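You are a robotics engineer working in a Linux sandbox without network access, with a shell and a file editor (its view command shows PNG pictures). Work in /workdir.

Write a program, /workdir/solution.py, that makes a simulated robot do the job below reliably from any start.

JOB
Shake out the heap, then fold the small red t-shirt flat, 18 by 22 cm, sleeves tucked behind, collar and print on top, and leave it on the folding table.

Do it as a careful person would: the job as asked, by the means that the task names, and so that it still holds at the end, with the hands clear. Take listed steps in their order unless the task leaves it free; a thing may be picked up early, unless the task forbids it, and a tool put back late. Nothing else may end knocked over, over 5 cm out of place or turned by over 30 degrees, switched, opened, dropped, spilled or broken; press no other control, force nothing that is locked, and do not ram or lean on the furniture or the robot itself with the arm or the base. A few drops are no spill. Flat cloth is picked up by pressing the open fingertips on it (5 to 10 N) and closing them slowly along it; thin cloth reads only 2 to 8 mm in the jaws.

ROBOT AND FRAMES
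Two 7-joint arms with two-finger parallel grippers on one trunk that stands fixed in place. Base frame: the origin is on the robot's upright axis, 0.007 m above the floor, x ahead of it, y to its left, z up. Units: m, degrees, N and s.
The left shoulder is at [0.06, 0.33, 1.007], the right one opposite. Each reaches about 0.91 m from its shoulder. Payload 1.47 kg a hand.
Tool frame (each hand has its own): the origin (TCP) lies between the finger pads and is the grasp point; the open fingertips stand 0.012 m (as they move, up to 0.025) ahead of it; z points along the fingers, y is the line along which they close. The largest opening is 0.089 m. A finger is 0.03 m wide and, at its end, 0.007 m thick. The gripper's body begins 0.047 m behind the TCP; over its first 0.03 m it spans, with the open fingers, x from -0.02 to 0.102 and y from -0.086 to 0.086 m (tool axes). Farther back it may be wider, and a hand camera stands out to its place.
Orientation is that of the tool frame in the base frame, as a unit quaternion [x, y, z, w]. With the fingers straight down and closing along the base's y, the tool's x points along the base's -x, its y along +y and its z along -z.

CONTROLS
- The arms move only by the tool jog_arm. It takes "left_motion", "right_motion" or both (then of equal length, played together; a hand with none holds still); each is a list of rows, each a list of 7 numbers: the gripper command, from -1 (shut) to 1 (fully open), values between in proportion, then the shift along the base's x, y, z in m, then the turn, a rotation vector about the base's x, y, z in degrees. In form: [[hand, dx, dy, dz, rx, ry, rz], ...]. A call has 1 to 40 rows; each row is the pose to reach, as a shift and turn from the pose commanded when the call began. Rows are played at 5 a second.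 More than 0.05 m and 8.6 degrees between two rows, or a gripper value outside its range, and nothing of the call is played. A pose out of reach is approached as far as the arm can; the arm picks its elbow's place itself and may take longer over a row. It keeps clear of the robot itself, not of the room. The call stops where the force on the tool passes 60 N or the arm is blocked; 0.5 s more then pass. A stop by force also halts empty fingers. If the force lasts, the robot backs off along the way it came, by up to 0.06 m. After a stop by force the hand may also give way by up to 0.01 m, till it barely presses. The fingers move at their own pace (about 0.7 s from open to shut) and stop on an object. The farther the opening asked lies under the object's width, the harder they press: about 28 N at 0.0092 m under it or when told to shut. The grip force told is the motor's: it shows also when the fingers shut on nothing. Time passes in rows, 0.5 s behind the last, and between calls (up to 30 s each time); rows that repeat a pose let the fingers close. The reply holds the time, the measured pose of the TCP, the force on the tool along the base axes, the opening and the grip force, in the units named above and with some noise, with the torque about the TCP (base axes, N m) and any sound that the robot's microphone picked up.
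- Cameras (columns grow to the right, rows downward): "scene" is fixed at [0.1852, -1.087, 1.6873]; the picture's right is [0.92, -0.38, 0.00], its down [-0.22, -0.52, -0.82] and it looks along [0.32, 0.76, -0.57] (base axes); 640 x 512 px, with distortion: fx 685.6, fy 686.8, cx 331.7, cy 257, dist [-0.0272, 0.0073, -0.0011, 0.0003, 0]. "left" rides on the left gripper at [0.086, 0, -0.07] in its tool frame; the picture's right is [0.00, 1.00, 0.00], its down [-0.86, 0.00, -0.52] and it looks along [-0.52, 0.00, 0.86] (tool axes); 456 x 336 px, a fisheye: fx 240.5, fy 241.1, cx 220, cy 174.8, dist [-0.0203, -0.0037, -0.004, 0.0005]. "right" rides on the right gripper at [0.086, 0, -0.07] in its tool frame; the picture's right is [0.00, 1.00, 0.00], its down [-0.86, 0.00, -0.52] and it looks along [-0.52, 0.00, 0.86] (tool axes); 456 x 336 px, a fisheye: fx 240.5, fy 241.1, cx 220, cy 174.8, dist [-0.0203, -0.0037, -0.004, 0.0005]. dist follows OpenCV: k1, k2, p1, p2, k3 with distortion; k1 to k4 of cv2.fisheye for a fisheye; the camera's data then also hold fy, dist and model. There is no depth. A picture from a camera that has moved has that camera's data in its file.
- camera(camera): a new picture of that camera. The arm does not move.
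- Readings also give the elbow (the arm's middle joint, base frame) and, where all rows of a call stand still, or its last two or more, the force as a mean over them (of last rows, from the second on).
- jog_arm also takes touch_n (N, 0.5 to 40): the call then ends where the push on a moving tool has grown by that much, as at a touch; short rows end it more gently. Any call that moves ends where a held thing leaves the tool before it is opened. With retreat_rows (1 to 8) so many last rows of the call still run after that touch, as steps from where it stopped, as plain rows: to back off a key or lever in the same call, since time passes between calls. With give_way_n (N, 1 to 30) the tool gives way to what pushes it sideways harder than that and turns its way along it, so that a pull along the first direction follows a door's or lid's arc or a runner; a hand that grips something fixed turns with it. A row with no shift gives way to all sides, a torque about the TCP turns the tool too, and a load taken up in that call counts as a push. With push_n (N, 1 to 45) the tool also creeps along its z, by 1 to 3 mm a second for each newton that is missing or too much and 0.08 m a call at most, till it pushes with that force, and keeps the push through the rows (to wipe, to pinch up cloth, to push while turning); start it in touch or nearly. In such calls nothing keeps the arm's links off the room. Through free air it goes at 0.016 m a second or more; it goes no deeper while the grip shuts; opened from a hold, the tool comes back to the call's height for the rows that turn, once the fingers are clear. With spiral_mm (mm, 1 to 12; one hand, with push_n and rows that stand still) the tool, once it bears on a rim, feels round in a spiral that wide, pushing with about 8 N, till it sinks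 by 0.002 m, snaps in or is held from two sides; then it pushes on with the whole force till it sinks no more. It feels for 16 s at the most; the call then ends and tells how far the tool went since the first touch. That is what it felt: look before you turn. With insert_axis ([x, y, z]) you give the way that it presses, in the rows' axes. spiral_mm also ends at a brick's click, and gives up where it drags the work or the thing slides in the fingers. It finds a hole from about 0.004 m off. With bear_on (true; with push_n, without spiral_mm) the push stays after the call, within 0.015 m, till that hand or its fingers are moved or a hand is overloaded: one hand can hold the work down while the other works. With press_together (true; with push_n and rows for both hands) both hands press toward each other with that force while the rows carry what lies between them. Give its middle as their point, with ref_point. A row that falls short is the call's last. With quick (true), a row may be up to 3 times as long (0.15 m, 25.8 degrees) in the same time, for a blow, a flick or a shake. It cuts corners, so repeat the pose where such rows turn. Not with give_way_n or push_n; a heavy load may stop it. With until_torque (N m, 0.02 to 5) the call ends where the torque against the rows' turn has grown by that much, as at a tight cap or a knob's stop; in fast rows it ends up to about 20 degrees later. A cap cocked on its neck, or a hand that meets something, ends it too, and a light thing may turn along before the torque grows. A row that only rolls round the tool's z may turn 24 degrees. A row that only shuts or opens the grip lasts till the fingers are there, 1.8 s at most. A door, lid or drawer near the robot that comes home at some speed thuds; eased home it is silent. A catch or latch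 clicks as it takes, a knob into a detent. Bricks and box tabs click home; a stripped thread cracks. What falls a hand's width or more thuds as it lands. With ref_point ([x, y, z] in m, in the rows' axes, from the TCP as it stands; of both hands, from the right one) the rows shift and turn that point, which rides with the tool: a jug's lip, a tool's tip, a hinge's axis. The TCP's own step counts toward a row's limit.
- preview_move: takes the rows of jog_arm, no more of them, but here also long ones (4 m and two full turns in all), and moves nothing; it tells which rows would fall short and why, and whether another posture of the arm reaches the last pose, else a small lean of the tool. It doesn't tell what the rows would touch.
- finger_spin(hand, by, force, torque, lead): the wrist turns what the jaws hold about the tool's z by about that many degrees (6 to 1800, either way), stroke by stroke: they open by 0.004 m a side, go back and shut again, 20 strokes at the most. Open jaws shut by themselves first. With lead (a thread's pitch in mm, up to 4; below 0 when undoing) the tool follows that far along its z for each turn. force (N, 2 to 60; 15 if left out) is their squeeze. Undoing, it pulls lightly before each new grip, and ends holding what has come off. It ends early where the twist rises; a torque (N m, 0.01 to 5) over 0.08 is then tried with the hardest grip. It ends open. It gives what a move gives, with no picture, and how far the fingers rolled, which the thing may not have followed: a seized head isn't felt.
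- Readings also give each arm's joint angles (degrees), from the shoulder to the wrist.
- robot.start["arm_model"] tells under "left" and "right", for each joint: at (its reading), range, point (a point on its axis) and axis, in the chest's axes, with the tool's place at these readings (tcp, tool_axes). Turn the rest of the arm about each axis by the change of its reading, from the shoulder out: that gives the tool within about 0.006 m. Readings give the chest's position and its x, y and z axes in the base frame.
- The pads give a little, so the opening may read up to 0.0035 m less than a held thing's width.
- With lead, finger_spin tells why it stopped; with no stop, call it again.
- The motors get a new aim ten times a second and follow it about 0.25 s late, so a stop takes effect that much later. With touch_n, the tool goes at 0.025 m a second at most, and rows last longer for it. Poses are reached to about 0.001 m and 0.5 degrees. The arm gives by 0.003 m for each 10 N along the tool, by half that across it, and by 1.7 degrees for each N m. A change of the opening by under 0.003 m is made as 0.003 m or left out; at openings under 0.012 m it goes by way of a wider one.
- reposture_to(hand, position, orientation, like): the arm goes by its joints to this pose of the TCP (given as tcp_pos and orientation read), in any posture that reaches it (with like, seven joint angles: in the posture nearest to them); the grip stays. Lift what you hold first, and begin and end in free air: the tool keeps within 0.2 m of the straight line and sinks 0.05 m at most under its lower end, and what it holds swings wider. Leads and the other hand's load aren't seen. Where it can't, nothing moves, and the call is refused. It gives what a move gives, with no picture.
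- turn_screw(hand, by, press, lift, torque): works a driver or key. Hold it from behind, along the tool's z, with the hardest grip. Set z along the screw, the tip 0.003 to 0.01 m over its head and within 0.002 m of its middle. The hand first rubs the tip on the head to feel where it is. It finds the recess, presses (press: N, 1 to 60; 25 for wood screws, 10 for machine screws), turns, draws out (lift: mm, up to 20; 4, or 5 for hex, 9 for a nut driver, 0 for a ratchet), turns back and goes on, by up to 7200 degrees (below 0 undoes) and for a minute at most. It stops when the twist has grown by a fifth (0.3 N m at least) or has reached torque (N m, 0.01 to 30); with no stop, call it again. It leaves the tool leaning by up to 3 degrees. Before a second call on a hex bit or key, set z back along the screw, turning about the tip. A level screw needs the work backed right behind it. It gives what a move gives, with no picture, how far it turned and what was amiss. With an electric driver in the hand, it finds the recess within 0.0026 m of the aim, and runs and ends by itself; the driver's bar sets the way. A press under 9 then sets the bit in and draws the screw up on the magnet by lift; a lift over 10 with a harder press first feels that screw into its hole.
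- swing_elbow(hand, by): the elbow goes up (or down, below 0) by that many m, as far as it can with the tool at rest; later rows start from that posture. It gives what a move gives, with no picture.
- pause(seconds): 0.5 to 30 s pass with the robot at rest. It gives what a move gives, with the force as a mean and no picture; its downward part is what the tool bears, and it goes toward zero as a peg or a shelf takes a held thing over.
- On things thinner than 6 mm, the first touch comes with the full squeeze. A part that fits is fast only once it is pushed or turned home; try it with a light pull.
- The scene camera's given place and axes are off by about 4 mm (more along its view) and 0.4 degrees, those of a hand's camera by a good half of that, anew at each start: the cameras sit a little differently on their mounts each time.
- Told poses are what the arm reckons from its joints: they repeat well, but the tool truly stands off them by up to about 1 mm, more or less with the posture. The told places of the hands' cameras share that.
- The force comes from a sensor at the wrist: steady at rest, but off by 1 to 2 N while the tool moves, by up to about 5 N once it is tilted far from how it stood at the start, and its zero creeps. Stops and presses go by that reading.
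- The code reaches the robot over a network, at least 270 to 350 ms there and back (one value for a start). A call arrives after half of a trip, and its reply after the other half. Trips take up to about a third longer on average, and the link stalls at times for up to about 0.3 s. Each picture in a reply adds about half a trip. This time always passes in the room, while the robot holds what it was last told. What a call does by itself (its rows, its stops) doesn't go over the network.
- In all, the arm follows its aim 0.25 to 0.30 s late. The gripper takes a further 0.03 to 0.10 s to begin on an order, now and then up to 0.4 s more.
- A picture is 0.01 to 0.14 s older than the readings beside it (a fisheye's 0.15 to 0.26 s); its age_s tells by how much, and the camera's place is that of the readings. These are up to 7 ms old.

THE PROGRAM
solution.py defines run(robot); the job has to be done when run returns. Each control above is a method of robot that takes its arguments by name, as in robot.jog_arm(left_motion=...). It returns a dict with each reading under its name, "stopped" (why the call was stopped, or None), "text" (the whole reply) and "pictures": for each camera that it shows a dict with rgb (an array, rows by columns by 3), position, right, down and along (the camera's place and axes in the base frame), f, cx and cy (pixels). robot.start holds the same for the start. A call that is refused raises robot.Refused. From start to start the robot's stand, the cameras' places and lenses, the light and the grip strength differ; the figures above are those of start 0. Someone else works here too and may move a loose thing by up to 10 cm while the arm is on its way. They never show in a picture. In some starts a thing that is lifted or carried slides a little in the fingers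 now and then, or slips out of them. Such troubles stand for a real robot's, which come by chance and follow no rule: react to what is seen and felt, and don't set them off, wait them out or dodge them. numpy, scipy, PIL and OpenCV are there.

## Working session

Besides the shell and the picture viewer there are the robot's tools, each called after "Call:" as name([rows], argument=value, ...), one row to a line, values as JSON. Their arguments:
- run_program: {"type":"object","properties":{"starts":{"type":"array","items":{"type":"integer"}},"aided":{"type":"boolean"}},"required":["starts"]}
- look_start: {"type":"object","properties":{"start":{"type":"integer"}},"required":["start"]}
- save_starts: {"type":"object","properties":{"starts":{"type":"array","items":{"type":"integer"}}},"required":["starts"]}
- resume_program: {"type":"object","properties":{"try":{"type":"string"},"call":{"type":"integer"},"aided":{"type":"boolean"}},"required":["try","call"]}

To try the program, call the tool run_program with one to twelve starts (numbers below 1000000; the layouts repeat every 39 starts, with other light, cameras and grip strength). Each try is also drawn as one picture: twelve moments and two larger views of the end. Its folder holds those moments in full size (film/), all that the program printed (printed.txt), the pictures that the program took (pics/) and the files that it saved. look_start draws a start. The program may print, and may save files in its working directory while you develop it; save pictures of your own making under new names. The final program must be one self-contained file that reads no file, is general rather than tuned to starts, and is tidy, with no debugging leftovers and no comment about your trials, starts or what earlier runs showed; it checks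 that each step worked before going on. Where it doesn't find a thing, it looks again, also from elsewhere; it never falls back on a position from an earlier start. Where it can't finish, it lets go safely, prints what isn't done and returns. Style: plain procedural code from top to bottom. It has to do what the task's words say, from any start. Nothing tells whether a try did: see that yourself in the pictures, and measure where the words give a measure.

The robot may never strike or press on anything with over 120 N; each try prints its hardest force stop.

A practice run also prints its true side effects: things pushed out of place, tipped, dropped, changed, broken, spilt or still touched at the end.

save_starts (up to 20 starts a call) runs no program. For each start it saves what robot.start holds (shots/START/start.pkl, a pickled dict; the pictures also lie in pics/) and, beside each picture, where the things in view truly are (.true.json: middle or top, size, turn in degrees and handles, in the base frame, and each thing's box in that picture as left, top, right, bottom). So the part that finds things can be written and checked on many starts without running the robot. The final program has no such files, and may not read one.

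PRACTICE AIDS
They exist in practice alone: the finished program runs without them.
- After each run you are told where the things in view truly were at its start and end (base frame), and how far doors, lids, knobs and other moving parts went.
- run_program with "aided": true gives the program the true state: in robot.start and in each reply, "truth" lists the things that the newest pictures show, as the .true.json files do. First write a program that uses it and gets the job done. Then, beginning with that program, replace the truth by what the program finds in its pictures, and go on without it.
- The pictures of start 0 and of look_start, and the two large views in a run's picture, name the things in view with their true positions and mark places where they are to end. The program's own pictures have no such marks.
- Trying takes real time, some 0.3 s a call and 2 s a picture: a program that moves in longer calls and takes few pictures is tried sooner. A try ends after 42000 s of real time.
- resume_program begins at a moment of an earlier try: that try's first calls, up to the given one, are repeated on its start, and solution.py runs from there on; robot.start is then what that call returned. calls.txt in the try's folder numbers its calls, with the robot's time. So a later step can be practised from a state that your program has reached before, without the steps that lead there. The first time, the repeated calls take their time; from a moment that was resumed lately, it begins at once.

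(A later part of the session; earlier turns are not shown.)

```bash
cd /workdir/dev; ls; wc -l parts/*.py; ls ../runs | tail -30
```

```text
brief.py
cache.py
chain.py
chain2.py
chain3.py
chain4.py
dv.py
e0.py
e1.py
e10.py
e11.py
e12.py
e13.py
e14.py
e15.py
e16.py
e17.py
e18.py
e19.py
e2.py
e20.py
e21.py
e3.py
e4.py
e5.py
e6.py
e7.py
e8.py
e9.py
ew.py
ew2.py
fake.py
feas.py
folds.pk
fres.py
fv.py
fw.py
hem.pk
hemback.pk
kb.py
kb.sh
kb2.py
kin.py
last.py
matplotlib_free.py
mk.py
mkset.py
mont.py
p1.py
p2.py
p3.py
p4.py
p5.py
packs.py
parts
parts_v1
parts_v10
parts_v11
parts_v12
parts_v2
parts_v3
parts_v4
parts_v5
parts_v6
parts_v7
parts_v8
parts_v9
pk2.py
pk3.py
pk4.py
rec.py
seq.py
sinfo.py
sq2.py
sq3.py
st.py
strip.py
sub.py
t1.py
t10.py
t100.py
t101.py
t102.py
t103.py
t104.py
t105.py
t106.py
t107.py
t11.py
t12.py
t13.py
t14.py
t15.py
t16.py
t17.py
t18.py
t19.py
t2.py
t20.py
t21.py
t22.py
t23.py
t24.py
t25.py
t26.py
t27.py
t28.py
t29.py
t3.py
t30.py
t31.py
t32.py
t33.py
t34.py
t35.py
t36.py
t37.py
t38.py
t39.py
t4.py
t40.py
t40.txt
t41.py
t42.py
t43.py
t44.py
t45.py
t5.py
t50.py
t51.py
t52.py
t53.py
t54.py
t6.py
t60.py
t61.py
t62.py
t63.py
t64.py
t7.py
t70.py
t71.py
t72.py
t73.py
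t74.py
t75.py
t76.py
t77.py
t8.py
t80.py
t81.py
t82.py
t83.py
t84.py
t85.py
t86.py
t87.py
t88.py
t89.py
t9.py
t90.py
t91.py
t92.py
t93.py
t94.py
t95.py
t96.py
t97.py
t98.py
t98b.py
t99.py
throws.pk
tops.py
tp.py
util.py
views.pk
vw.py
world.py
wt.sh
xdev.py
xexp.py
xlib.py
  371 parts/10_motion.py
  164 parts/20_vision.py
   88 parts/22_table.py
  134 parts/25_shirt.py
  263 parts/30_handling.py
  414 parts/40_shaking.py
  307 parts/50_folding.py
  103 parts/60_main.py
 1844 total
029_start53
029_start55
029_start80
029_start85
029_start89
029_start95
030_start117
030_start122
030_start125
030_start127
030_start128
030_start132
030_start141
030_start146
030_start148
030_start151
030_start163
030_start176
031_start185
031_start197
031_start198
031_start200
031_start202
031_start205
031_start206
031_start211
031_start215
031_start218
031_start224
031_start241
```

```bash
cd /workdir/dev; cat parts/10_motion.py
```

```text
import itertools
import time

import cv2
import numpy as np
from scipy import ndimage
from scipy.spatial import cKDTree
from scipy.spatial.transform import Rotation

HANDS = ("left", "right")
OTHER = {"left": "right", "right": "left"}
SIDE = {"left": 1.0, "right": -1.0}
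UP = np.array([0.0, 0.0, 1.0])

# All work is planned in the table's frame: z up from its top, x toward the wall, y to the left.
FRONT, BACK, RIGHT, LEFT = -0.197, 0.40, -0.348, 0.64
FURNITURE = np.array([
    [[FRONT, -1.5, -1.0], [1.0, 1.0, 0.0]],        # table and washer
    [[0.07, 0.205, 0.0], [1.0, 1.0, 0.35]],        # towel warmer
    [[0.055, 0.19, 0.28], [1.0, 1.0, 0.365]],      # its upper edge, which the forearms pass
    [[0.025, 0.23, 0.13], [0.08, 0.26, 0.27]],     # its handle
    [[0.19, -1.5, 0.51], [1.0, 0.06, 1.0]],        # shelf with its load
    [[0.27, -1.5, 0.42], [1.0, 0.0, 0.52]],        # shelf brackets
    [[0.33, 0.06, 0.0], [1.0, 0.25, 0.25]],        # plug and cord
    [[0.40, -1.5, -1.0], [1.0, 1.0, 2.0]],         # back wall
    [[-2.0, 0.645, -1.0], [1.0, 1.0, 2.0]],        # side wall
    [[-0.72, 0.595, 0.05], [-0.15, 0.7, 0.44]],    # towel rail
])
WRIST_REACH = 0.632
HAND_CAMERA = np.array([0.086, 0.0, -0.07])
SHUT, WIDE = -1.0, 1.0
BRISK = {"step": 0.09, "swing": 20.0}
FASTEST = {"step": 0.149, "swing": 25.5}

rig = {}


# ---------------------------------------------------------------- geometry

def unit(v):
    v = np.asarray(v, float)
    return v / (np.linalg.norm(v, axis=-1, keepdims=True) + 1e-12)


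def heading(degrees):
    return np.array([np.cos(np.radians(degrees)), np.sin(np.radians(degrees))])


def bearing(v):
    return np.degrees(np.arctan2(v[1], v[0]))


def wrap(degrees):
    return (degrees + 180) % 360 - 180


def across(v):
    return np.array([-v[1], v[0]])


def at(xy, z):
    return np.array([xy[0], xy[1], z])


def turn(vector):
    """Rotation matrix of a rotation vector in radians."""
    return cv2.Rodrigues(np.asarray(vector, float))[0]


def turn_between(start, end):
    return cv2.Rodrigues(end @ start.T)[0].ravel()


def fingers_down(yaw, tilt=0.0):
    """Tool axes with the camera on the side `yaw` and the fingertips swung that way by `tilt`."""
    return turn(np.radians(yaw) * UP) @ turn([0, -np.radians(tilt), 0]) @ np.diag([1.0, -1.0, -1.0])


def to_table(point):
    return (np.asarray(point, float) - rig["origin"]) @ rig["axes"]


def set_frame(yaw, origin):
    """Fix the table's frame and express the arm model in it."""
    rig["yaw"], rig["axes"], rig["origin"] = yaw, turn(np.radians(yaw) * UP), np.asarray(origin, float)
    start = rig["start"]
    chest, chest_axes = np.array(start["chest position"]), np.array(start["chest axes"])
    spin = chest_axes @ rig["axes"]
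    for hand in HANDS:
        model = start["arm_model"][hand]
        rig[hand] = {
            "at": np.array(model["at"]),
            "range": np.array(model["range"]),
            "point": to_table(chest + np.array(model["point"]) @ chest_axes),
            "axis": unit(np.array(model["axis"]) @ spin),
            "tcp": to_table(chest + np.array(model["tcp"]) @ chest_axes),
            "tool": Rotation.from_matrix((np.array(model["tool_axes"]) @ spin).T).as_matrix(),
        }
    rig["room"] = FURNITURE.copy()
    rig["room"][-1, 0, 1] = max(FURNITURE[-1, 0, 1], shoulder("left")[1] + 0.149)  # the upright arm clears the rail


# ---------------------------------------------------------------- arm model

def shoulder(hand):
    return rig[hand]["point"][0]


def arm_pose(hand, joints):
    """TCP, tool axes, joint points and joint axes at these joint angles."""
    arm = rig[hand]
    spin, shift = np.eye(3), np.zeros(3)
    points, axes = np.empty((7, 3)), np.empty((7, 3))
    for i, angle in enumerate(np.radians(joints - arm["at"])):
        points[i], axes[i] = spin @ arm["point"][i] + shift, spin @ arm["axis"][i]
        spin = spin @ turn(arm["axis"][i] * angle)
        shift = points[i] - spin @ arm["point"][i]
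    return spin @ arm["tcp"] + shift, spin @ arm["tool"], points, axes


def whirl(joints):
    """Grows as the shoulder nears the posture in which it would spin round."""
    return abs(joints[2]) - 1.2 * abs(joints[1])


def follow(hand, joints, point, tool, spare=0):
    """Joint angles after a short step to a pose, or None where the arm can't take it."""
    low, high = rig[hand]["range"].T + np.array([[1], [-1]]) * (2 + 12 * spare)
    low[2], high[2], high[3], low[5] = (-70, 70, 148, 0) if spare else (-85, 85, 158, -10)
    low, high, before = np.minimum(low, joints - 0.5), np.maximum(high, joints + 0.5), joints
    joints = joints * np.resize([0.993, 1], 7)  # the controller lets the rolling joints relax
    for _ in range(14):
        tcp, now, points, axes = arm_pose(hand, joints)
        error = np.concatenate([point - tcp, 0.3 * turn_between(now, tool)])
        if error @ error < 0.001 ** 2:
            calm = whirl(joints) < max(55 - 10 * spare, whirl(before)) and np.abs(joints - before)[:4].max() < 45
            return joints if calm and np.all((joints > low) & (joints < high)) else None
        jacobian = np.vstack([np.cross(axes, tcp - points).T, 0.3 * axes.T])
        step = np.degrees(jacobian.T @ np.linalg.solve(jacobian @ jacobian.T + 1e-4 * np.eye(6), error))
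        joints = joints + step * min(1, 7 / np.abs(step).max())
    return None


def gripper_balls(tcp, tool, grip):
    """Spheres (x, y, z, radius) that enclose a gripper's body, its camera and its fingers."""
    spread = 0.018 * (grip + 1)
    body = np.array([[0, 0, -0.25, 0.05], [0, 0, -0.18, 0.05], [0, 0, -0.115, 0.055], [0, 0.05, -0.07, 0.032],
                     [0, -0.05, -0.07, 0.032], [0.095, 0, -0.08, 0.025], [0, spread, 0, 0.025], [0, -spread, 0, 0.025]])
    centres = tcp + body[:, :3] @ tool.T
    centres[-2:, 2] = centres[-2:, 2].clip(0.06)  # the fingers may touch the table, but nothing else
    return np.column_stack([centres, body[:, 3]])


def arm_balls(hand, joints, grip=SHUT):
    """Spheres that enclose an arm with its gripper."""
    tcp, tool, points, axes = arm_pose(hand, joints)
    side, root, elbow, wrist = SIDE[hand], points[0], points[3], points[4]
    upper, fore = points[2] - root, side * axes[4]
    centres = [root - 0.11 * UP, root, root - 0.07 * side * axes[1], root + 0.4 * upper - 0.04 * side * axes[1],
               root + 0.7 * upper, elbow, elbow + 0.08 * side * axes[3], wrist + 0.27 * fore + 0.04 * side * axes[3],
               wrist + 0.18 * fore, wrist + 0.09 * fore, wrist, wrist - 0.06 * side * axes[5]]
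    radii = [0.06, 0.06, 0.055, 0.07, 0.055, 0.055, 0.05, 0.065, 0.045, 0.055, 0.045, 0.045]
    return np.vstack([np.column_stack([centres, radii]), gripper_balls(tcp, tool, grip)])


def room_gap(balls):
    centres = balls[:, None, :3]
    outside = np.maximum(np.maximum(rig["room"][:, 0] - centres, centres - rig["room"][:, 1]), 0)
    return (np.linalg.norm(outside, axis=2) - balls[:, 3:]).min()


def arms_gap(one, two):
    return (np.linalg.norm(one[:, None, :3] - two[:, :3], axis=2) - one[:, 3:] - two[:, 3]).min()


def wrist_span(hand, point, tool):
    """How far from its shoulder the wrist has to be for this pose."""
    back = shoulder(hand) - point + 0.247 * tool[:, 2]
    along = back @ tool[:, 2]
    return np.hypot(along, np.sqrt(max(back @ back - along ** 2, 0)) - 0.076)


def leaned(hand, point, tool):
    """The tool axes, swung away from the shoulder just as far as it takes to reach the point."""
    axis = unit(np.cross(point - shoulder(hand), UP))
    for angle in np.radians(np.arange(0, 86, 1.5)):
        swung = turn(axis * angle) @ tool
        if wrist_span(hand, point, swung) <= WRIST_REACH:
            break
    return swung


def outward(hand, point):
    return bearing(point[:2] - shoulder(hand)[:2])


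def relaxed(hand, point, yaw=None):
    """Tool axes for carrying cloth: fingers down, swung out when far from the shoulder and in when near."""
    tool = fingers_down(outward(hand, point) if yaw is None else yaw)
    lean = np.interp(wrist_span(hand, point, tool), [0.15, 0.3, 0.42, 0.9], [-30, 0, 0, 70])
    return turn(np.radians(lean) * unit(np.cross(point - shoulder(hand), UP))) @ tool


# ---------------------------------------------------------------- motion

def grip_for(opening):
    return opening / 0.0445 - 1


def note(reply):
    rig["now"] = {**rig["now"], **reply}
    return reply


def tcp_of(hand):
    return to_table(rig["now"][hand + "_tcp_pos"])


def tool_of(hand):
    return rig["axes"].T @ Rotation.from_quat(rig["now"][hand + "_orientation"]).as_matrix()


def force_of(hand):
    return np.array(rig["now"][hand + "_wrist_force"]) @ rig["axes"]


def posture():
    """Both arms as they stand: the state from which a motion is planned."""
    return {hand: {"point": tcp_of(hand), "tool": tool_of(hand), "grip": rig["grip"][hand],
                   "joints": np.array(rig["now"][hand + "_joint angles"])} for hand in HANDS}


def plan(ways, begin=None, step=0.045, swing=8.0, margin=0.012):
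    """Rows along waypoints (point, tool, grip[, least rows]) per hand; None if out of reach or too tight.

    From a state marked "spare", which the arms will only roughly have, wider margins are kept.
    After a failure, rig["at fault"] names the hands that it was due to."""
    state = dict(begin or posture())
    spare = state.get("spare", 0)
    balls = {hand: arm_balls(hand, state[hand]["joints"], state[hand]["grip"]) for hand in HANDS}
    room = {hand: min(margin + 0.006 * spare, room_gap(balls[hand]) - 0.002) for hand in ways}
    between = min(margin + 0.005 * spare, arms_gap(balls["left"], balls["right"]) - 0.002)
    rows = []
    for goals in zip(*ways.values()):
        before, legs, count = dict(state), {}, 1
        for hand, (point, tool, grip, *least) in zip(ways, goals):
            shift = np.zeros(3) if point is None else point - before[hand]["point"]
            tool = before[hand]["tool"] if tool is None else tool
            if point is not None:
                tool = leaned(hand, point, tool)
            spin = turn_between(before[hand]["tool"], tool)
            legs[hand] = shift, spin, 0.0 if grip is None else grip - before[hand]["grip"]
            count = max(count, np.linalg.norm(shift) / step, np.degrees(np.linalg.norm(spin)) / swing, *least)
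        count = int(np.ceil(count))
        for share in np.arange(1, count + 1) / count:
            for hand, (shift, spin, squeeze) in legs.items():
                point, tool = before[hand]["point"] + share * shift, turn(share * spin) @ before[hand]["tool"]
                joints, rig["at fault"] = follow(hand, state[hand]["joints"], point, tool, spare), [hand]
                if joints is None:
                    rig["why"] = hand, "reach", point
                    return None
                grip = before[hand]["grip"] + share * squeeze
                balls[hand] = arm_balls(hand, joints, grip)
                if room_gap(balls[hand]) < room[hand]:
                    rig["why"] = hand, "room", point
                    return None
                state[hand] = {"point": point, "tool": tool, "joints": joints, "grip": grip}
            if arms_gap(balls["left"], balls["right"]) < between:
                rig["why"] = "arms", point
                rig["at fault"] = HANDS
                return None
            rows.append({**state, "moving": tuple(ways)})
    return rows


def play(rows, **options):
    """Send planned rows, forty a call; the last reply tells whether they were stopped."""
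    hands = [hand for hand in HANDS if any(hand in row["moving"] for row in rows)]
    origin = posture()
    for done in range(0, len(rows), 40):
        batch = rows[done:done + 40]
        motions = {hand + "_motion": [
            [float(np.clip(row[hand]["grip"], SHUT, WIDE)),
             *(rig["axes"] @ (row[hand]["point"] - origin[hand]["point"])).tolist(),
             *np.degrees(rig["axes"] @ turn_between(origin[hand]["tool"], row[hand]["tool"])).tolist()]
            for row in batch] for hand in hands}
        reply = note(rig["robot"].jog_arm(**motions, **options))
        origin = batch[-1]
        for hand in hands:
            rig["grip"][hand] = origin[hand]["grip"]
        if reply["stopped"]:
            break
    return reply


def together(*steps):
    """Waypoints per hand from steps that give one waypoint for each hand."""
    return {hand: [step[hand] for step in steps] for hand in steps[0]}


def chain(stages, begin=None, **pace):
    """Rows of several plans played one after the other; None if one of them fails."""
    rows = []
    for ways in stages:
        more = plan(ways, rows[-1] if rows else begin, **pace)
        if more is None:
            return None
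        rows += more
    return rows


def route(goals, begin=None, detours=0):
    """Brisk rows that take empty hands to their goals, at once or by turns: straight, over an arch or by a detour."""
    begin = begin or posture()
    for attempt in range(2 + detours):
        ways = {hand: [goal] for hand, goal in goals.items()}
        for hand in goals if attempt else ():
            middle = at((begin[hand]["point"] + goals[hand][0]) / 2, 0.34)
            if middle[0] > -0.15:
                middle[1] = min(middle[1], 0.0)
            if attempt > 1:
                middle = begin[hand]["point"] + rig["luck"].uniform([-0.25, -0.25, -0.05], [0.1, 0.2, 0.2])
            for either in (OTHER[hand], hand):
                away = middle[:2] - shoulder(either)[:2]
                middle = at(middle[:2] + unit(away) * max(0.0, 0.3 - np.linalg.norm(away)), max(middle[2], 0.14))
            ways[hand].insert(0, (middle, relaxed(hand, middle), None))
        singly = [{hand: way} for hand, way in ways.items()]
        for stages in [[ways], singly, singly[::-1]][:2 * len(ways) - 1]:
            rows = chain(stages, begin, **BRISK)
            if rows:
                return rows
    return None


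def first(options):
    return next(filter(None, options), None)


def plain_posture(hand, point, tool):
    """Joint angles that reach a pose with the arm's rolling joints at ease; None if there are none."""
    joints = np.array([0, 0, 0, 90, 0, 90, 0.0])
    joints[0] = wrap(outward(hand, point) - outward(hand, arm_pose(hand, joints)[0])) * rig[hand]["axis"][0, 2]
    tcp, axes = arm_pose(hand, joints)[:2]
    for share in (0.25, 0.5, 0.75, 1):
        if joints is not None:
            joints = follow(hand, joints, tcp + share * (point - tcp), turn(share * turn_between(axes, tool)) @ axes)
    return joints


def clear_by_joints(hand, goal):
    """Whether the arm keeps off the room and the other arm while its joints turn evenly to these angles."""
    state = posture()
    other = arm_balls(OTHER[hand], state[OTHER[hand]]["joints"])
    gaps = [min(room_gap(balls), arms_gap(balls, other))
            for balls in (arm_balls(hand, joints, WIDE) for joints in np.linspace(state[hand]["joints"], goal, 20))]
    return min(gaps) > min(0.02, gaps[0] - 0.002)


def unwind(hand, point, tool):
    """Go to a pose by the joints, ending in or near the arm's plain posture; tells whether that could be done."""
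    plain, joints = plain_posture(hand, point, tool), posture()[hand]["joints"]
    for share in () if plain is None else (0, 0.3, 0.5):
        goal = follow(hand, plain + share * (joints - plain), point, tool)
        if goal is not None and clear_by_joints(hand, goal):
            pose = {"position": (rig["axes"] @ point + rig["origin"]).tolist(),
                    "orientation": Rotation.from_matrix(rig["axes"] @ tool).as_quat().tolist()}
            try:
                return not note(rig["robot"].reposture_to(hand=hand, like=goal.tolist(), **pose))["stopped"]
            except rig["robot"].Refused:
                break
    return False
```

```bash
cd /workdir/dev; cat parts/50_folding.py
```

```text
# ---------------------------------------------------------------- folding

HALF_STRIP = WIDTH / 2 - 0.01
CAR_BELOW_COLLAR = 0.14
SMOOTH_AREA = 0.133
DRAG_STYLES = ((0.8, 1), (0.8, 0), (0.4, 1), (0.2, 0), (0.5, 0.5), (0, 1), (-0.3, 0))


def fold_way(spot, point, tool, lean):
    """Waypoints that carry a pinch over in an arc. The wrist leans ahead, so that the cloth's edge falls forward."""
    way, shares = unit(spot["travel"]), np.array([0, 0.06, 0.2, 0.4, 0.6, 0.8, 0.94, 1])
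    roll = at(across(way), 0) * (0 if lean is None else np.radians(lean) - np.arcsin(-tool[:2, 2] @ way))
    last = turn(roll) @ tool
    clearance = np.interp(np.linalg.norm(spot["travel"]), [0.06, 0.2], [0.01, 0.022]) + 0.012 * abs(last[2, 1])
    end = at(point[:2] + spot["travel"] + 0.02 * (tool - last)[:2, 2], pinch_height(last) + clearance)
    arcs = 2 * np.sqrt(shares * (1 - shares))
    heights = np.maximum(spot["apex"] * arcs, spot["rise"] * (1 - shares ** 2))
    return [(point + share * (end - point) + [-spot["sway"] * arc ** 2, 0, height], turn(share * roll) @ tool, None)
            for share, arc, height in zip(shares, arcs, heights)]


def drag_way(spot, point, tool, style):
    """Waypoints that drag a pinch along its path. The style tells by what shares the wrist turns along and straightens up."""
    turning, straightening = style
    upright, way = turn_between(tool, fingers_down(yaw_of(tool))), []
    for share, (shift, angle) in zip(np.linspace(0, 1, len(spot["path"])), spot["path"]):
        turned = turn(np.radians(turning * angle) * UP) @ turn(share * straightening * upright) @ tool
        way.append((at(point[:2] + shift + 0.02 * (tool - turned)[:2, 2], pinch_height(turned) + 0.012), turned, None))
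    return way


def carrying(spots, way_of, styles, begin):
    """Rows that carry the pinches in the first of the styles that the arms can do."""
    return first(plan({hand: way_of(spot, begin[hand]["point"], begin[hand]["tool"], style)
                       for hand, spot in spots.items()}, begin, step=0.03, margin=0.006) for style in styles)


def way_to_carry(spots, way_of, styles):
    return approach(spots, lambda state: carrying(spots, way_of, styles, state))


def carry(view, spots, way_of, styles, makeshifts):
    """Pinch the spots, carry them and let go; False, with nothing moved, if the arms can't."""
    way = way_to_carry(spots, way_of, styles)
    log("carry", {hand: (spot["point"], spot.get("travel"), spot.get("rise")) for hand, spot in spots.items()}, styles, bool(way) or rig["why"])
    if way:
        pinch(view, spots, way)
        perform(carrying(spots, way_of, styles + makeshifts, posture()), "carry the cloth")
        let_go(spots, {hand: spot["stroke"] for hand, spot in spots.items()})
    return bool(way)


def fold(view, options, last_resort=True):
    """Fold by the first of these sets of spots that the arms can manage; with the wrists leaning back as a last resort."""
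    choices = [(spots, leans) for spots in options for leans in ((45, 25), (8, None, -8))]
    choices += [(spots, (-25,)) for spots in options if last_resort]
    return any(carry(view, spots, fold_way, leans, (None, 0, -20, -40)) for spots, leans in choices)


def measured(lie, points):
    """How far points lie from the hem toward the collar, and to the left of the shirt's middle line."""
    return spun(points - lie["hem"], -lie["angle"]).T


def rim_spot(view, tip):
    """The point to pinch at a tip of the shirt's rim."""
    inward = unit(MAP[view["shirt"] & (np.linalg.norm(MAP - tip, axis=-1) < 0.04)].mean(0) - tip)
    return np.maximum(tip + 0.011 * inward, SAFELY_ON)


def pulling_spot(point, shift):
    return {"point": point, "closing": bearing(shift), "opening": 0.037, "stroke": 0.035 * unit(shift),
            "path": [(0 * shift, 0), (shift, 0)], "shift": shift}


def smoothing_spots(view, lie):
    """Spots from which to draw a thrown shirt's two far corners out to where they belong, the farther off first."""
    rim, spots = outline(view["shirt"]), []
    for corner, side in itertools.product(("sleeve", "hem"), (1, -1)):
        points = on_cut(lie, rim) * [1, side]
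        tip = np.argmax(points @ heading(60 if corner == "sleeve" else 135))
        if corner == "sleeve":
            narrow = max(HALF_CUT["armpit"][1] - points[abs(points[:, 0] - 0.15) < 0.02, 1].max(initial=0), 0)
            off = np.array([max((HALF_CUT[corner] - points[tip] - [0, narrow]) @ [1, 0.55], 0) + 0.012, narrow + 0.025])
        else:
            off = np.clip(HALF_CUT[corner] - points[tip], [-1, 0], [0, 1]) + [-0.012, 0.012]
        point, shift = rim_spot(view, rim[tip]), spun(off.clip(-0.09, 0.09) * [1, side], lie["angle"])
        shift = np.clip(point + shift, np.minimum(point, SAFELY_ON), np.maximum(point, [0.3, 0.14])) - point
        if placed(lie, np.multiply(HALF_CUT[corner], [1, side]))[0] > 0 and np.linalg.norm(shift) > 0.032:
            spots.append({**pulling_spot(point, shift), "corner": (corner, side)})
    return sorted(spots, key=lambda spot: -np.linalg.norm(spot["shift"]))


def smooth_out(view, lie):
    """Draw out one corner of a shirt that was thrown onto its face but lies creased; False if that is of no use."""
    thrown = rig["thrown"]
    if not thrown or thrown["face_up"] or not lie["sure"] or lie["face_up"] or holds(rig["far"]):
        return False
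    if abs(wrap(lie["angle"] - thrown["angle"])) > 30 or not 0.085 < area_of(view["shirt"]) < SMOOTH_AREA:
        return False
    for spot in smoothing_spots(view, thrown):
        due = spot["corner"] not in rig["smoothed"]
        if due and carry(view, {rig["near"]: spot}, drag_way, DRAG_STYLES[1::-1], ()):
            log("smooth", spot["corner"], spot["shift"])
            rig["smoothed"].append(spot["corner"])
            return True
    return False


def flap_spots(view, lie):
    """Spots from which to fold in what stands out beside the strip: sleeves, a short one first, then hem corners."""
    rim = outline(view["shirt"])
    rim = rim[(rim[:, 0] < 0.04) | (rim[:, 1] < 0.16)]  # no pinch right by the towel warmer
    along, aside = measured(lie, rim)
    edges = [np.median(np.append(aside[(abs(along - 0.3) < 0.08) & (side * aside > 0)], side)) for side in (1, -1)]
    creases = [edge - np.sign(edge) * HALF_STRIP for edge in edges if abs(edge) < 0.125]
    middle, spots = np.mean(creases or 0), []
    for sleeve, side in itertools.product((True, False), (1, -1)):
        tip = np.argmax(np.where(along > 0.2, side * aside + 0.2 * along, -1) if sleeve else
                        np.where(along < 0.16, side * aside - 0.15 * along, -1))
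        point, way = rim_spot(view, rim[tip]), heading(lie["angle"] - 90 * side)
        flap = side * (measured(lie, point)[1] - middle) - HALF_STRIP
        travel = max(2 * flap + np.interp(flap, [0.1, 0.155], [0.012, -0.04]), 0.1) if sleeve else 2 * flap + 0.034
        if side * (aside[tip] - middle) > HALF_STRIP + (0.033 if sleeve else 0.02):
            spots.append({"point": point, "closing": lie["angle"] + 90, "opening": 0.035,
                          "travel": max(travel, 0.05) * way, "stroke": 0.04 * way, "rise": 0.005, "sway": 0,
                          "apex": 0.01 + travel / 4, "sleeve": sleeve, "long": flap > 0.12})
    log("edges", edges, [spot["travel"] for spot in spots])
    return sorted(spots, key=lambda spot: (not spot["sleeve"], spot["long"], len(pinch_tools(rig["near"], spot))))


def flap_options(lie, spot):
    """The spot for either hand. A corner of the hem that is out of reach is taken a little way up the side."""
    return [{hand: {**spot, "point": spot["point"] + shift * heading(lie["angle"])}}
            for shift in ((0,) if spot["sleeve"] else (0, 0.025, 0.05)) for hand in (rig["near"], rig["far"])]


def ready_to_fold(view, lie, lenience):
    """Whether the shirt lies flat on its face, with its sleeves and hem within reach."""
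    if not lie["sure"] or lie["face_up"] or area_of(view["shirt"]) < 0.126 - 0.013 * lenience:
        return False
    marks = np.array([(0.05, 0.154, 0.04), (0.13, 0.153, 0.018), (0.2, 0.152, 0.018), (0.395, 0.11, 0.016),
                      (0.41, 0.07, 0.014), (0.0, 0.09, 0.03), (0.0, 0.0, 0.03), (0.33, 0.17, 0.045)])
    off = cKDTree(lie["rim"]).query([placed(lie, marks[:, :2] * [1, side]) for side in (1, -1)])[0]
    log("marks", *[" ".join(str(round(1000 * value)) for value in row) for row in off])
    sleeve_out = off[:, -1].max() > 0.018
    return np.all(off < marks[:, 2]) and sleeve_out and all(
        any(way_to_carry(spots, fold_way, (25, None, -25)) for spots in flap_options(lie, spot))
        for spot in flap_spots(view, lie))


def fold_flap(view, lie, spot):
    options = flap_options(lie, spot)
    if not fold(view, options[:2]) and not fold(view, options[2:]):
        raise Hindered("could not reach the shirt's side")


def strip_lie(view, lie):
    """The lie set along the middle of the strip that is left once both sides are folded in."""
    along, aside = measured(lie, MAP[view["shirt"]])
    slope, offset = np.polyfit(along, aside, 1)
    return {"hem": lie["hem"] + spun([along.max() - LENGTH, offset], lie["angle"]), "size": 1.0,
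            "angle": lie["angle"] + np.degrees(np.arctan(slope))}


def strip_corners(view, lie):
    """Points just inside the strip's corners, in the shirt's own axes: the shoulders, then the hem's ends."""
    rim = measured(lie, outline(view["shirt"])).T
    return np.array([rim[np.argmax(rim @ [end, 1.2 * side])] - [0.01 * end, 0.01 * side]
                     for end in (1, -1) for side in (1, -1)])


def halving_spots(lie, corners, rise):
    """Spots for both hands at the strip's shoulders. Lifting them by `rise` draws the hem nearer, for a shorter way.

    A way that leads past the towel warmer sways out from it."""
    drawn, way = np.interp(rise, [0.01, 0.19, 0.233], [0, 0.105, 0.15]), -heading(lie["angle"])
    points = np.maximum(placed(lie, corners[:2]) + 0.005 * rig["setbacks"] * way, SAFELY_ON)
    ends = points + np.outer(2 * (measured(lie, points)[0] - LENGTH + HEIGHT) - 0.018 - drawn, way)
    order = min([0, 1], [1, 0], key=lambda order: crowding(*points[order]) + crowding(*ends[order]))
    sway = 0.07 if ends[:, 1].max() > 0.2 else 0
    return {hand: {"point": points[i], "closing": lie["angle"], "tilt": 22, "opening": 0.035, "rise": rise, "sway": sway,
                   "travel": ends[i] - points[i], "apex": 0.14, "stroke": 0.05 * way} for hand, i in zip(HANDS, order)}


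def fold_in_half(view, lie, rises):
    """Carry both shoulders over to the hem; False, with nothing moved, if the hands can't from here."""
    return fold(view, [halving_spots(lie, strip_corners(view, lie), rise) for rise in rises], len(rises) > 1)


def strip_goals(lie):
    """Lies along the table's front, as far toward the near arm as the far hand can follow."""
    side, near, far = SIDE[rig["far"]], shoulder(rig["near"])[:2], shoulder(rig["far"])[:2]
    track = np.column_stack([np.full(40, FRONT + 0.04), np.linspace(-0.28, 0.135, 40)])[::int(side)] - far
    within = (np.linalg.norm(track, axis=1) < 0.82) & (side * unit(track) @ across(near - far) > 0.175)
    limit, goals = far[1] + track[within.argmax(), 1], []
    for toward_far, slant, shift in itertools.product((False, True), (10, 0, 20), (0, 0.03, -0.03, 0.06)):
        angle = side * (90 - slant if toward_far else -90 - slant)
        reach = LENGTH / 2 * heading(angle)[1]
        middle = min(limit + side * (abs(reach) - 0.02), 0.2 - reach) + side * shift
        goal = {"hem": np.array([FRONT + 0.022 - spun(STRIP, angle)[:, 0].min(), middle - reach]),
                "angle": angle, "size": 1.0}
        if placed(goal, STRIP)[:, 1].min() > RIGHT + 0.02 and not UNDER_WARMER[cell_of(placed(goal, STRIP))].any():
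            goals.append(goal)
    return [goal for goal in goals if abs(wrap(goal["angle"] - lie["angle"] + 40 * side)) < 100]


def dragging_spots(lie, goal, corners):
    """Pairs of spots at the strip's two ends from which it can be dragged to the goal; leading corners first."""
    spin, middle = wrap(goal["angle"] - lie["angle"]), np.array([LENGTH / 2, 0])
    shares = np.linspace(0, 1, 8)
    paths = np.array([(1 - share) * placed(lie, middle) + share * placed(goal, middle)
                      + spun(corners - middle, lie["angle"] + share * spin) for share in shares])
    paths[1:] += np.maximum(SAFELY_ON - 0.02 - paths[1:].min(1, keepdims=True), 0)
    inward = unit(paths[:, [1, 0, 3, 2]] - paths)
    pushing = (np.diff(paths, axis=0) * inward[1:]).sum(2).clip(0).sum(0) * [6, 6, 2, 2]
    options = []
    for pair in itertools.permutations(range(4), 2):
        reach = max(np.linalg.norm(paths[:, i] - shoulder(hand)[:2], axis=1).max() for hand, i in zip(HANDS, pair))
        if pair[0] // 2 != pair[1] // 2 and reach < 0.87:
            cost = max(crowding(*step) for step in paths[:, pair]) + pushing[list(pair)].sum()
            options.append((cost, {hand: {"point": np.maximum(paths[0, i], SAFELY_ON), "closing": lie["angle"] + 90,
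                                          "opening": 0.035, "stroke": 0.035 * unit(paths[-1, i] - paths[-1, i ^ 1]),
                                          "path": list(zip(paths[:, i] - paths[0, i], shares * spin))}
                                   for hand, i in zip(HANDS, pair)}))
    return [spots for cost, spots in sorted(options, key=lambda option: option[0])[:4]]


def tug_spot(view, goal):
    """A spot on the strip's rim from which one hand can draw it, unturned, toward the goal."""
    rim, middle = outline(view["shirt"]), MAP[view["shirt"]].mean(0)
    shift = np.maximum(placed(goal, [LENGTH / 2, 0]) - middle, SAFELY_ON - rim.min(0))
    return pulling_spot(rim[np.argmax(unit(rim - middle) @ shift)] - 0.012 * unit(shift), shift)


def swivel(view, lie, rises):
    """Drag the strip to where both hands can fold it in half, or a part of the way; gives how it should lie then."""
    corners = strip_corners(view, lie)
    workable = (goal for leans in ((None, 25, 0), (-25,)) for rise in rises for goal in strip_goals(lie)[:6]
                if way_to_carry(halving_spots(goal, corners, rise), fold_way, leans))

    def dragged(goal):
        log("goal", goal)
        return any(carry(view, spots, drag_way, DRAG_STYLES[:4], DRAG_STYLES[4:])
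                   for spots in dragging_spots(lie, goal, corners))

    goal = first(goal for goal in itertools.islice(workable, 3) if dragged(goal))
    if goal:
        return goal
    for goal in strip_goals(lie)[:1]:
        spot, spin = tug_spot(view, goal), wrap(goal["angle"] - lie["angle"])
        if np.linalg.norm(spot["shift"]) > 0.03 and carry(view, {rig["near"]: spot}, drag_way, DRAG_STYLES[:2], ()):
            return {**lie, "hem": lie["hem"] + spot["shift"]}
        halfway = {**lie, "hem": (lie["hem"] + goal["hem"]) / 2, "angle": lie["angle"] + spin / 2}
        if abs(spin) > 20 and dragged(halfway):
            return halfway
    raise Hindered("could not bring the shirt's shoulders within reach")


def pat(point, closing):
    """Press lightly on the folded shirt with the open fingertips, if the near hand can get there."""
    hand = rig["near"]
    for _, tool in pinch_tools(hand, {"point": point, "closing": closing})[:8]:
        on_table = pinch_height(tool) + 0.0125 * tool[2, 2]
        over = route({hand: (at(point, 0.1), tool, WIDE)})
        rows = over and plan({hand: [(at(point, on_table + 0.035), None, None, 2)]}, over[-1])
        if rows:
            perform(over + rows, "reach the folded shirt", quick=True)
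            perform(plan({hand: [(at(point, on_table), None, None)]}, step=0.005, margin=0), "pat the fold", touch_n=4)
            return let_go([hand])
    log("no pat", point, rig["why"])
    return None


def box_round(rim, angle):
    """The smallest rectangle round a rim, turned about like `angle`: its turn, its middle, its length and width."""
    angle = min(angle + np.arange(-20, 21), key=lambda angle: np.ptp(spun(rim, -angle), axis=0).prod())
    points = spun(rim, -angle)
    return angle, spun((points.min(0) + points.max(0)) / 2, angle), np.ptp(points, axis=0)


def flaw_of(view, lie, lenience):
    """What is wrong with the folded shirt; None if nothing is. `lenience` runs from 0 to 1."""
    eye, packet = to_table(view["picture"]["position"]), morph(view["shirt"], cv2.MORPH_CLOSE, 0.03)
    red, yellow = -np.diff(view["tone"]).transpose(2, 0, 1)
    inner = morph(packet, cv2.MORPH_ERODE, 0.006)
    printed, car = inner & (red < 0.6 * np.median(red[packet])), inner & (yellow > np.median(yellow[packet]) + 0.45)
    if area_of(car) < 0.0008 or area_of(printed) < 0.006 - 0.0012 * lenience:
        log("rect", area_of(printed) * 1e4)
        return "the print does not lie open on top"
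    rim, car = [eye[:2] + (points - eye[:2]) * (1 - z / eye[2]) for points, z in ((outline(packet), 0.01), (MAP[car], 0.026))]
    angle, middle, (length, width) = box_round(rim, lie["angle"])
    car = spun(car - middle, -angle)
    aside, short = abs(np.percentile(car[:, 1], [1, 99]).mean()), length / 2 + np.median(car[:, 0]) - CAR_BELOW_COLLAR
    filled = cv2.contourArea(rim.astype(np.float32)) / (length * width)
    log("rect", width, length, filled, area_of(printed) * 1e4, aside, short)
    if max(abs(length - HEIGHT), abs(width - WIDTH)) > 0.02 + 0.012 * lenience:
        return f"the fold is off size, {100 * width:.0f} by {100 * length:.0f} cm"
    if filled < 0.82 - 0.07 * lenience or aside > 0.018 + 0.012 * lenience:
        return "the fold is lopsided"
    if abs(short - 0.004) > 0.022 + 0.02 * lenience:
        return "the collar does not lie at the end of the fold"
    if area_of(packet & ~ON_TABLE) > 0.0015:
        return "the shirt hangs over the table's edge"
    return None
```

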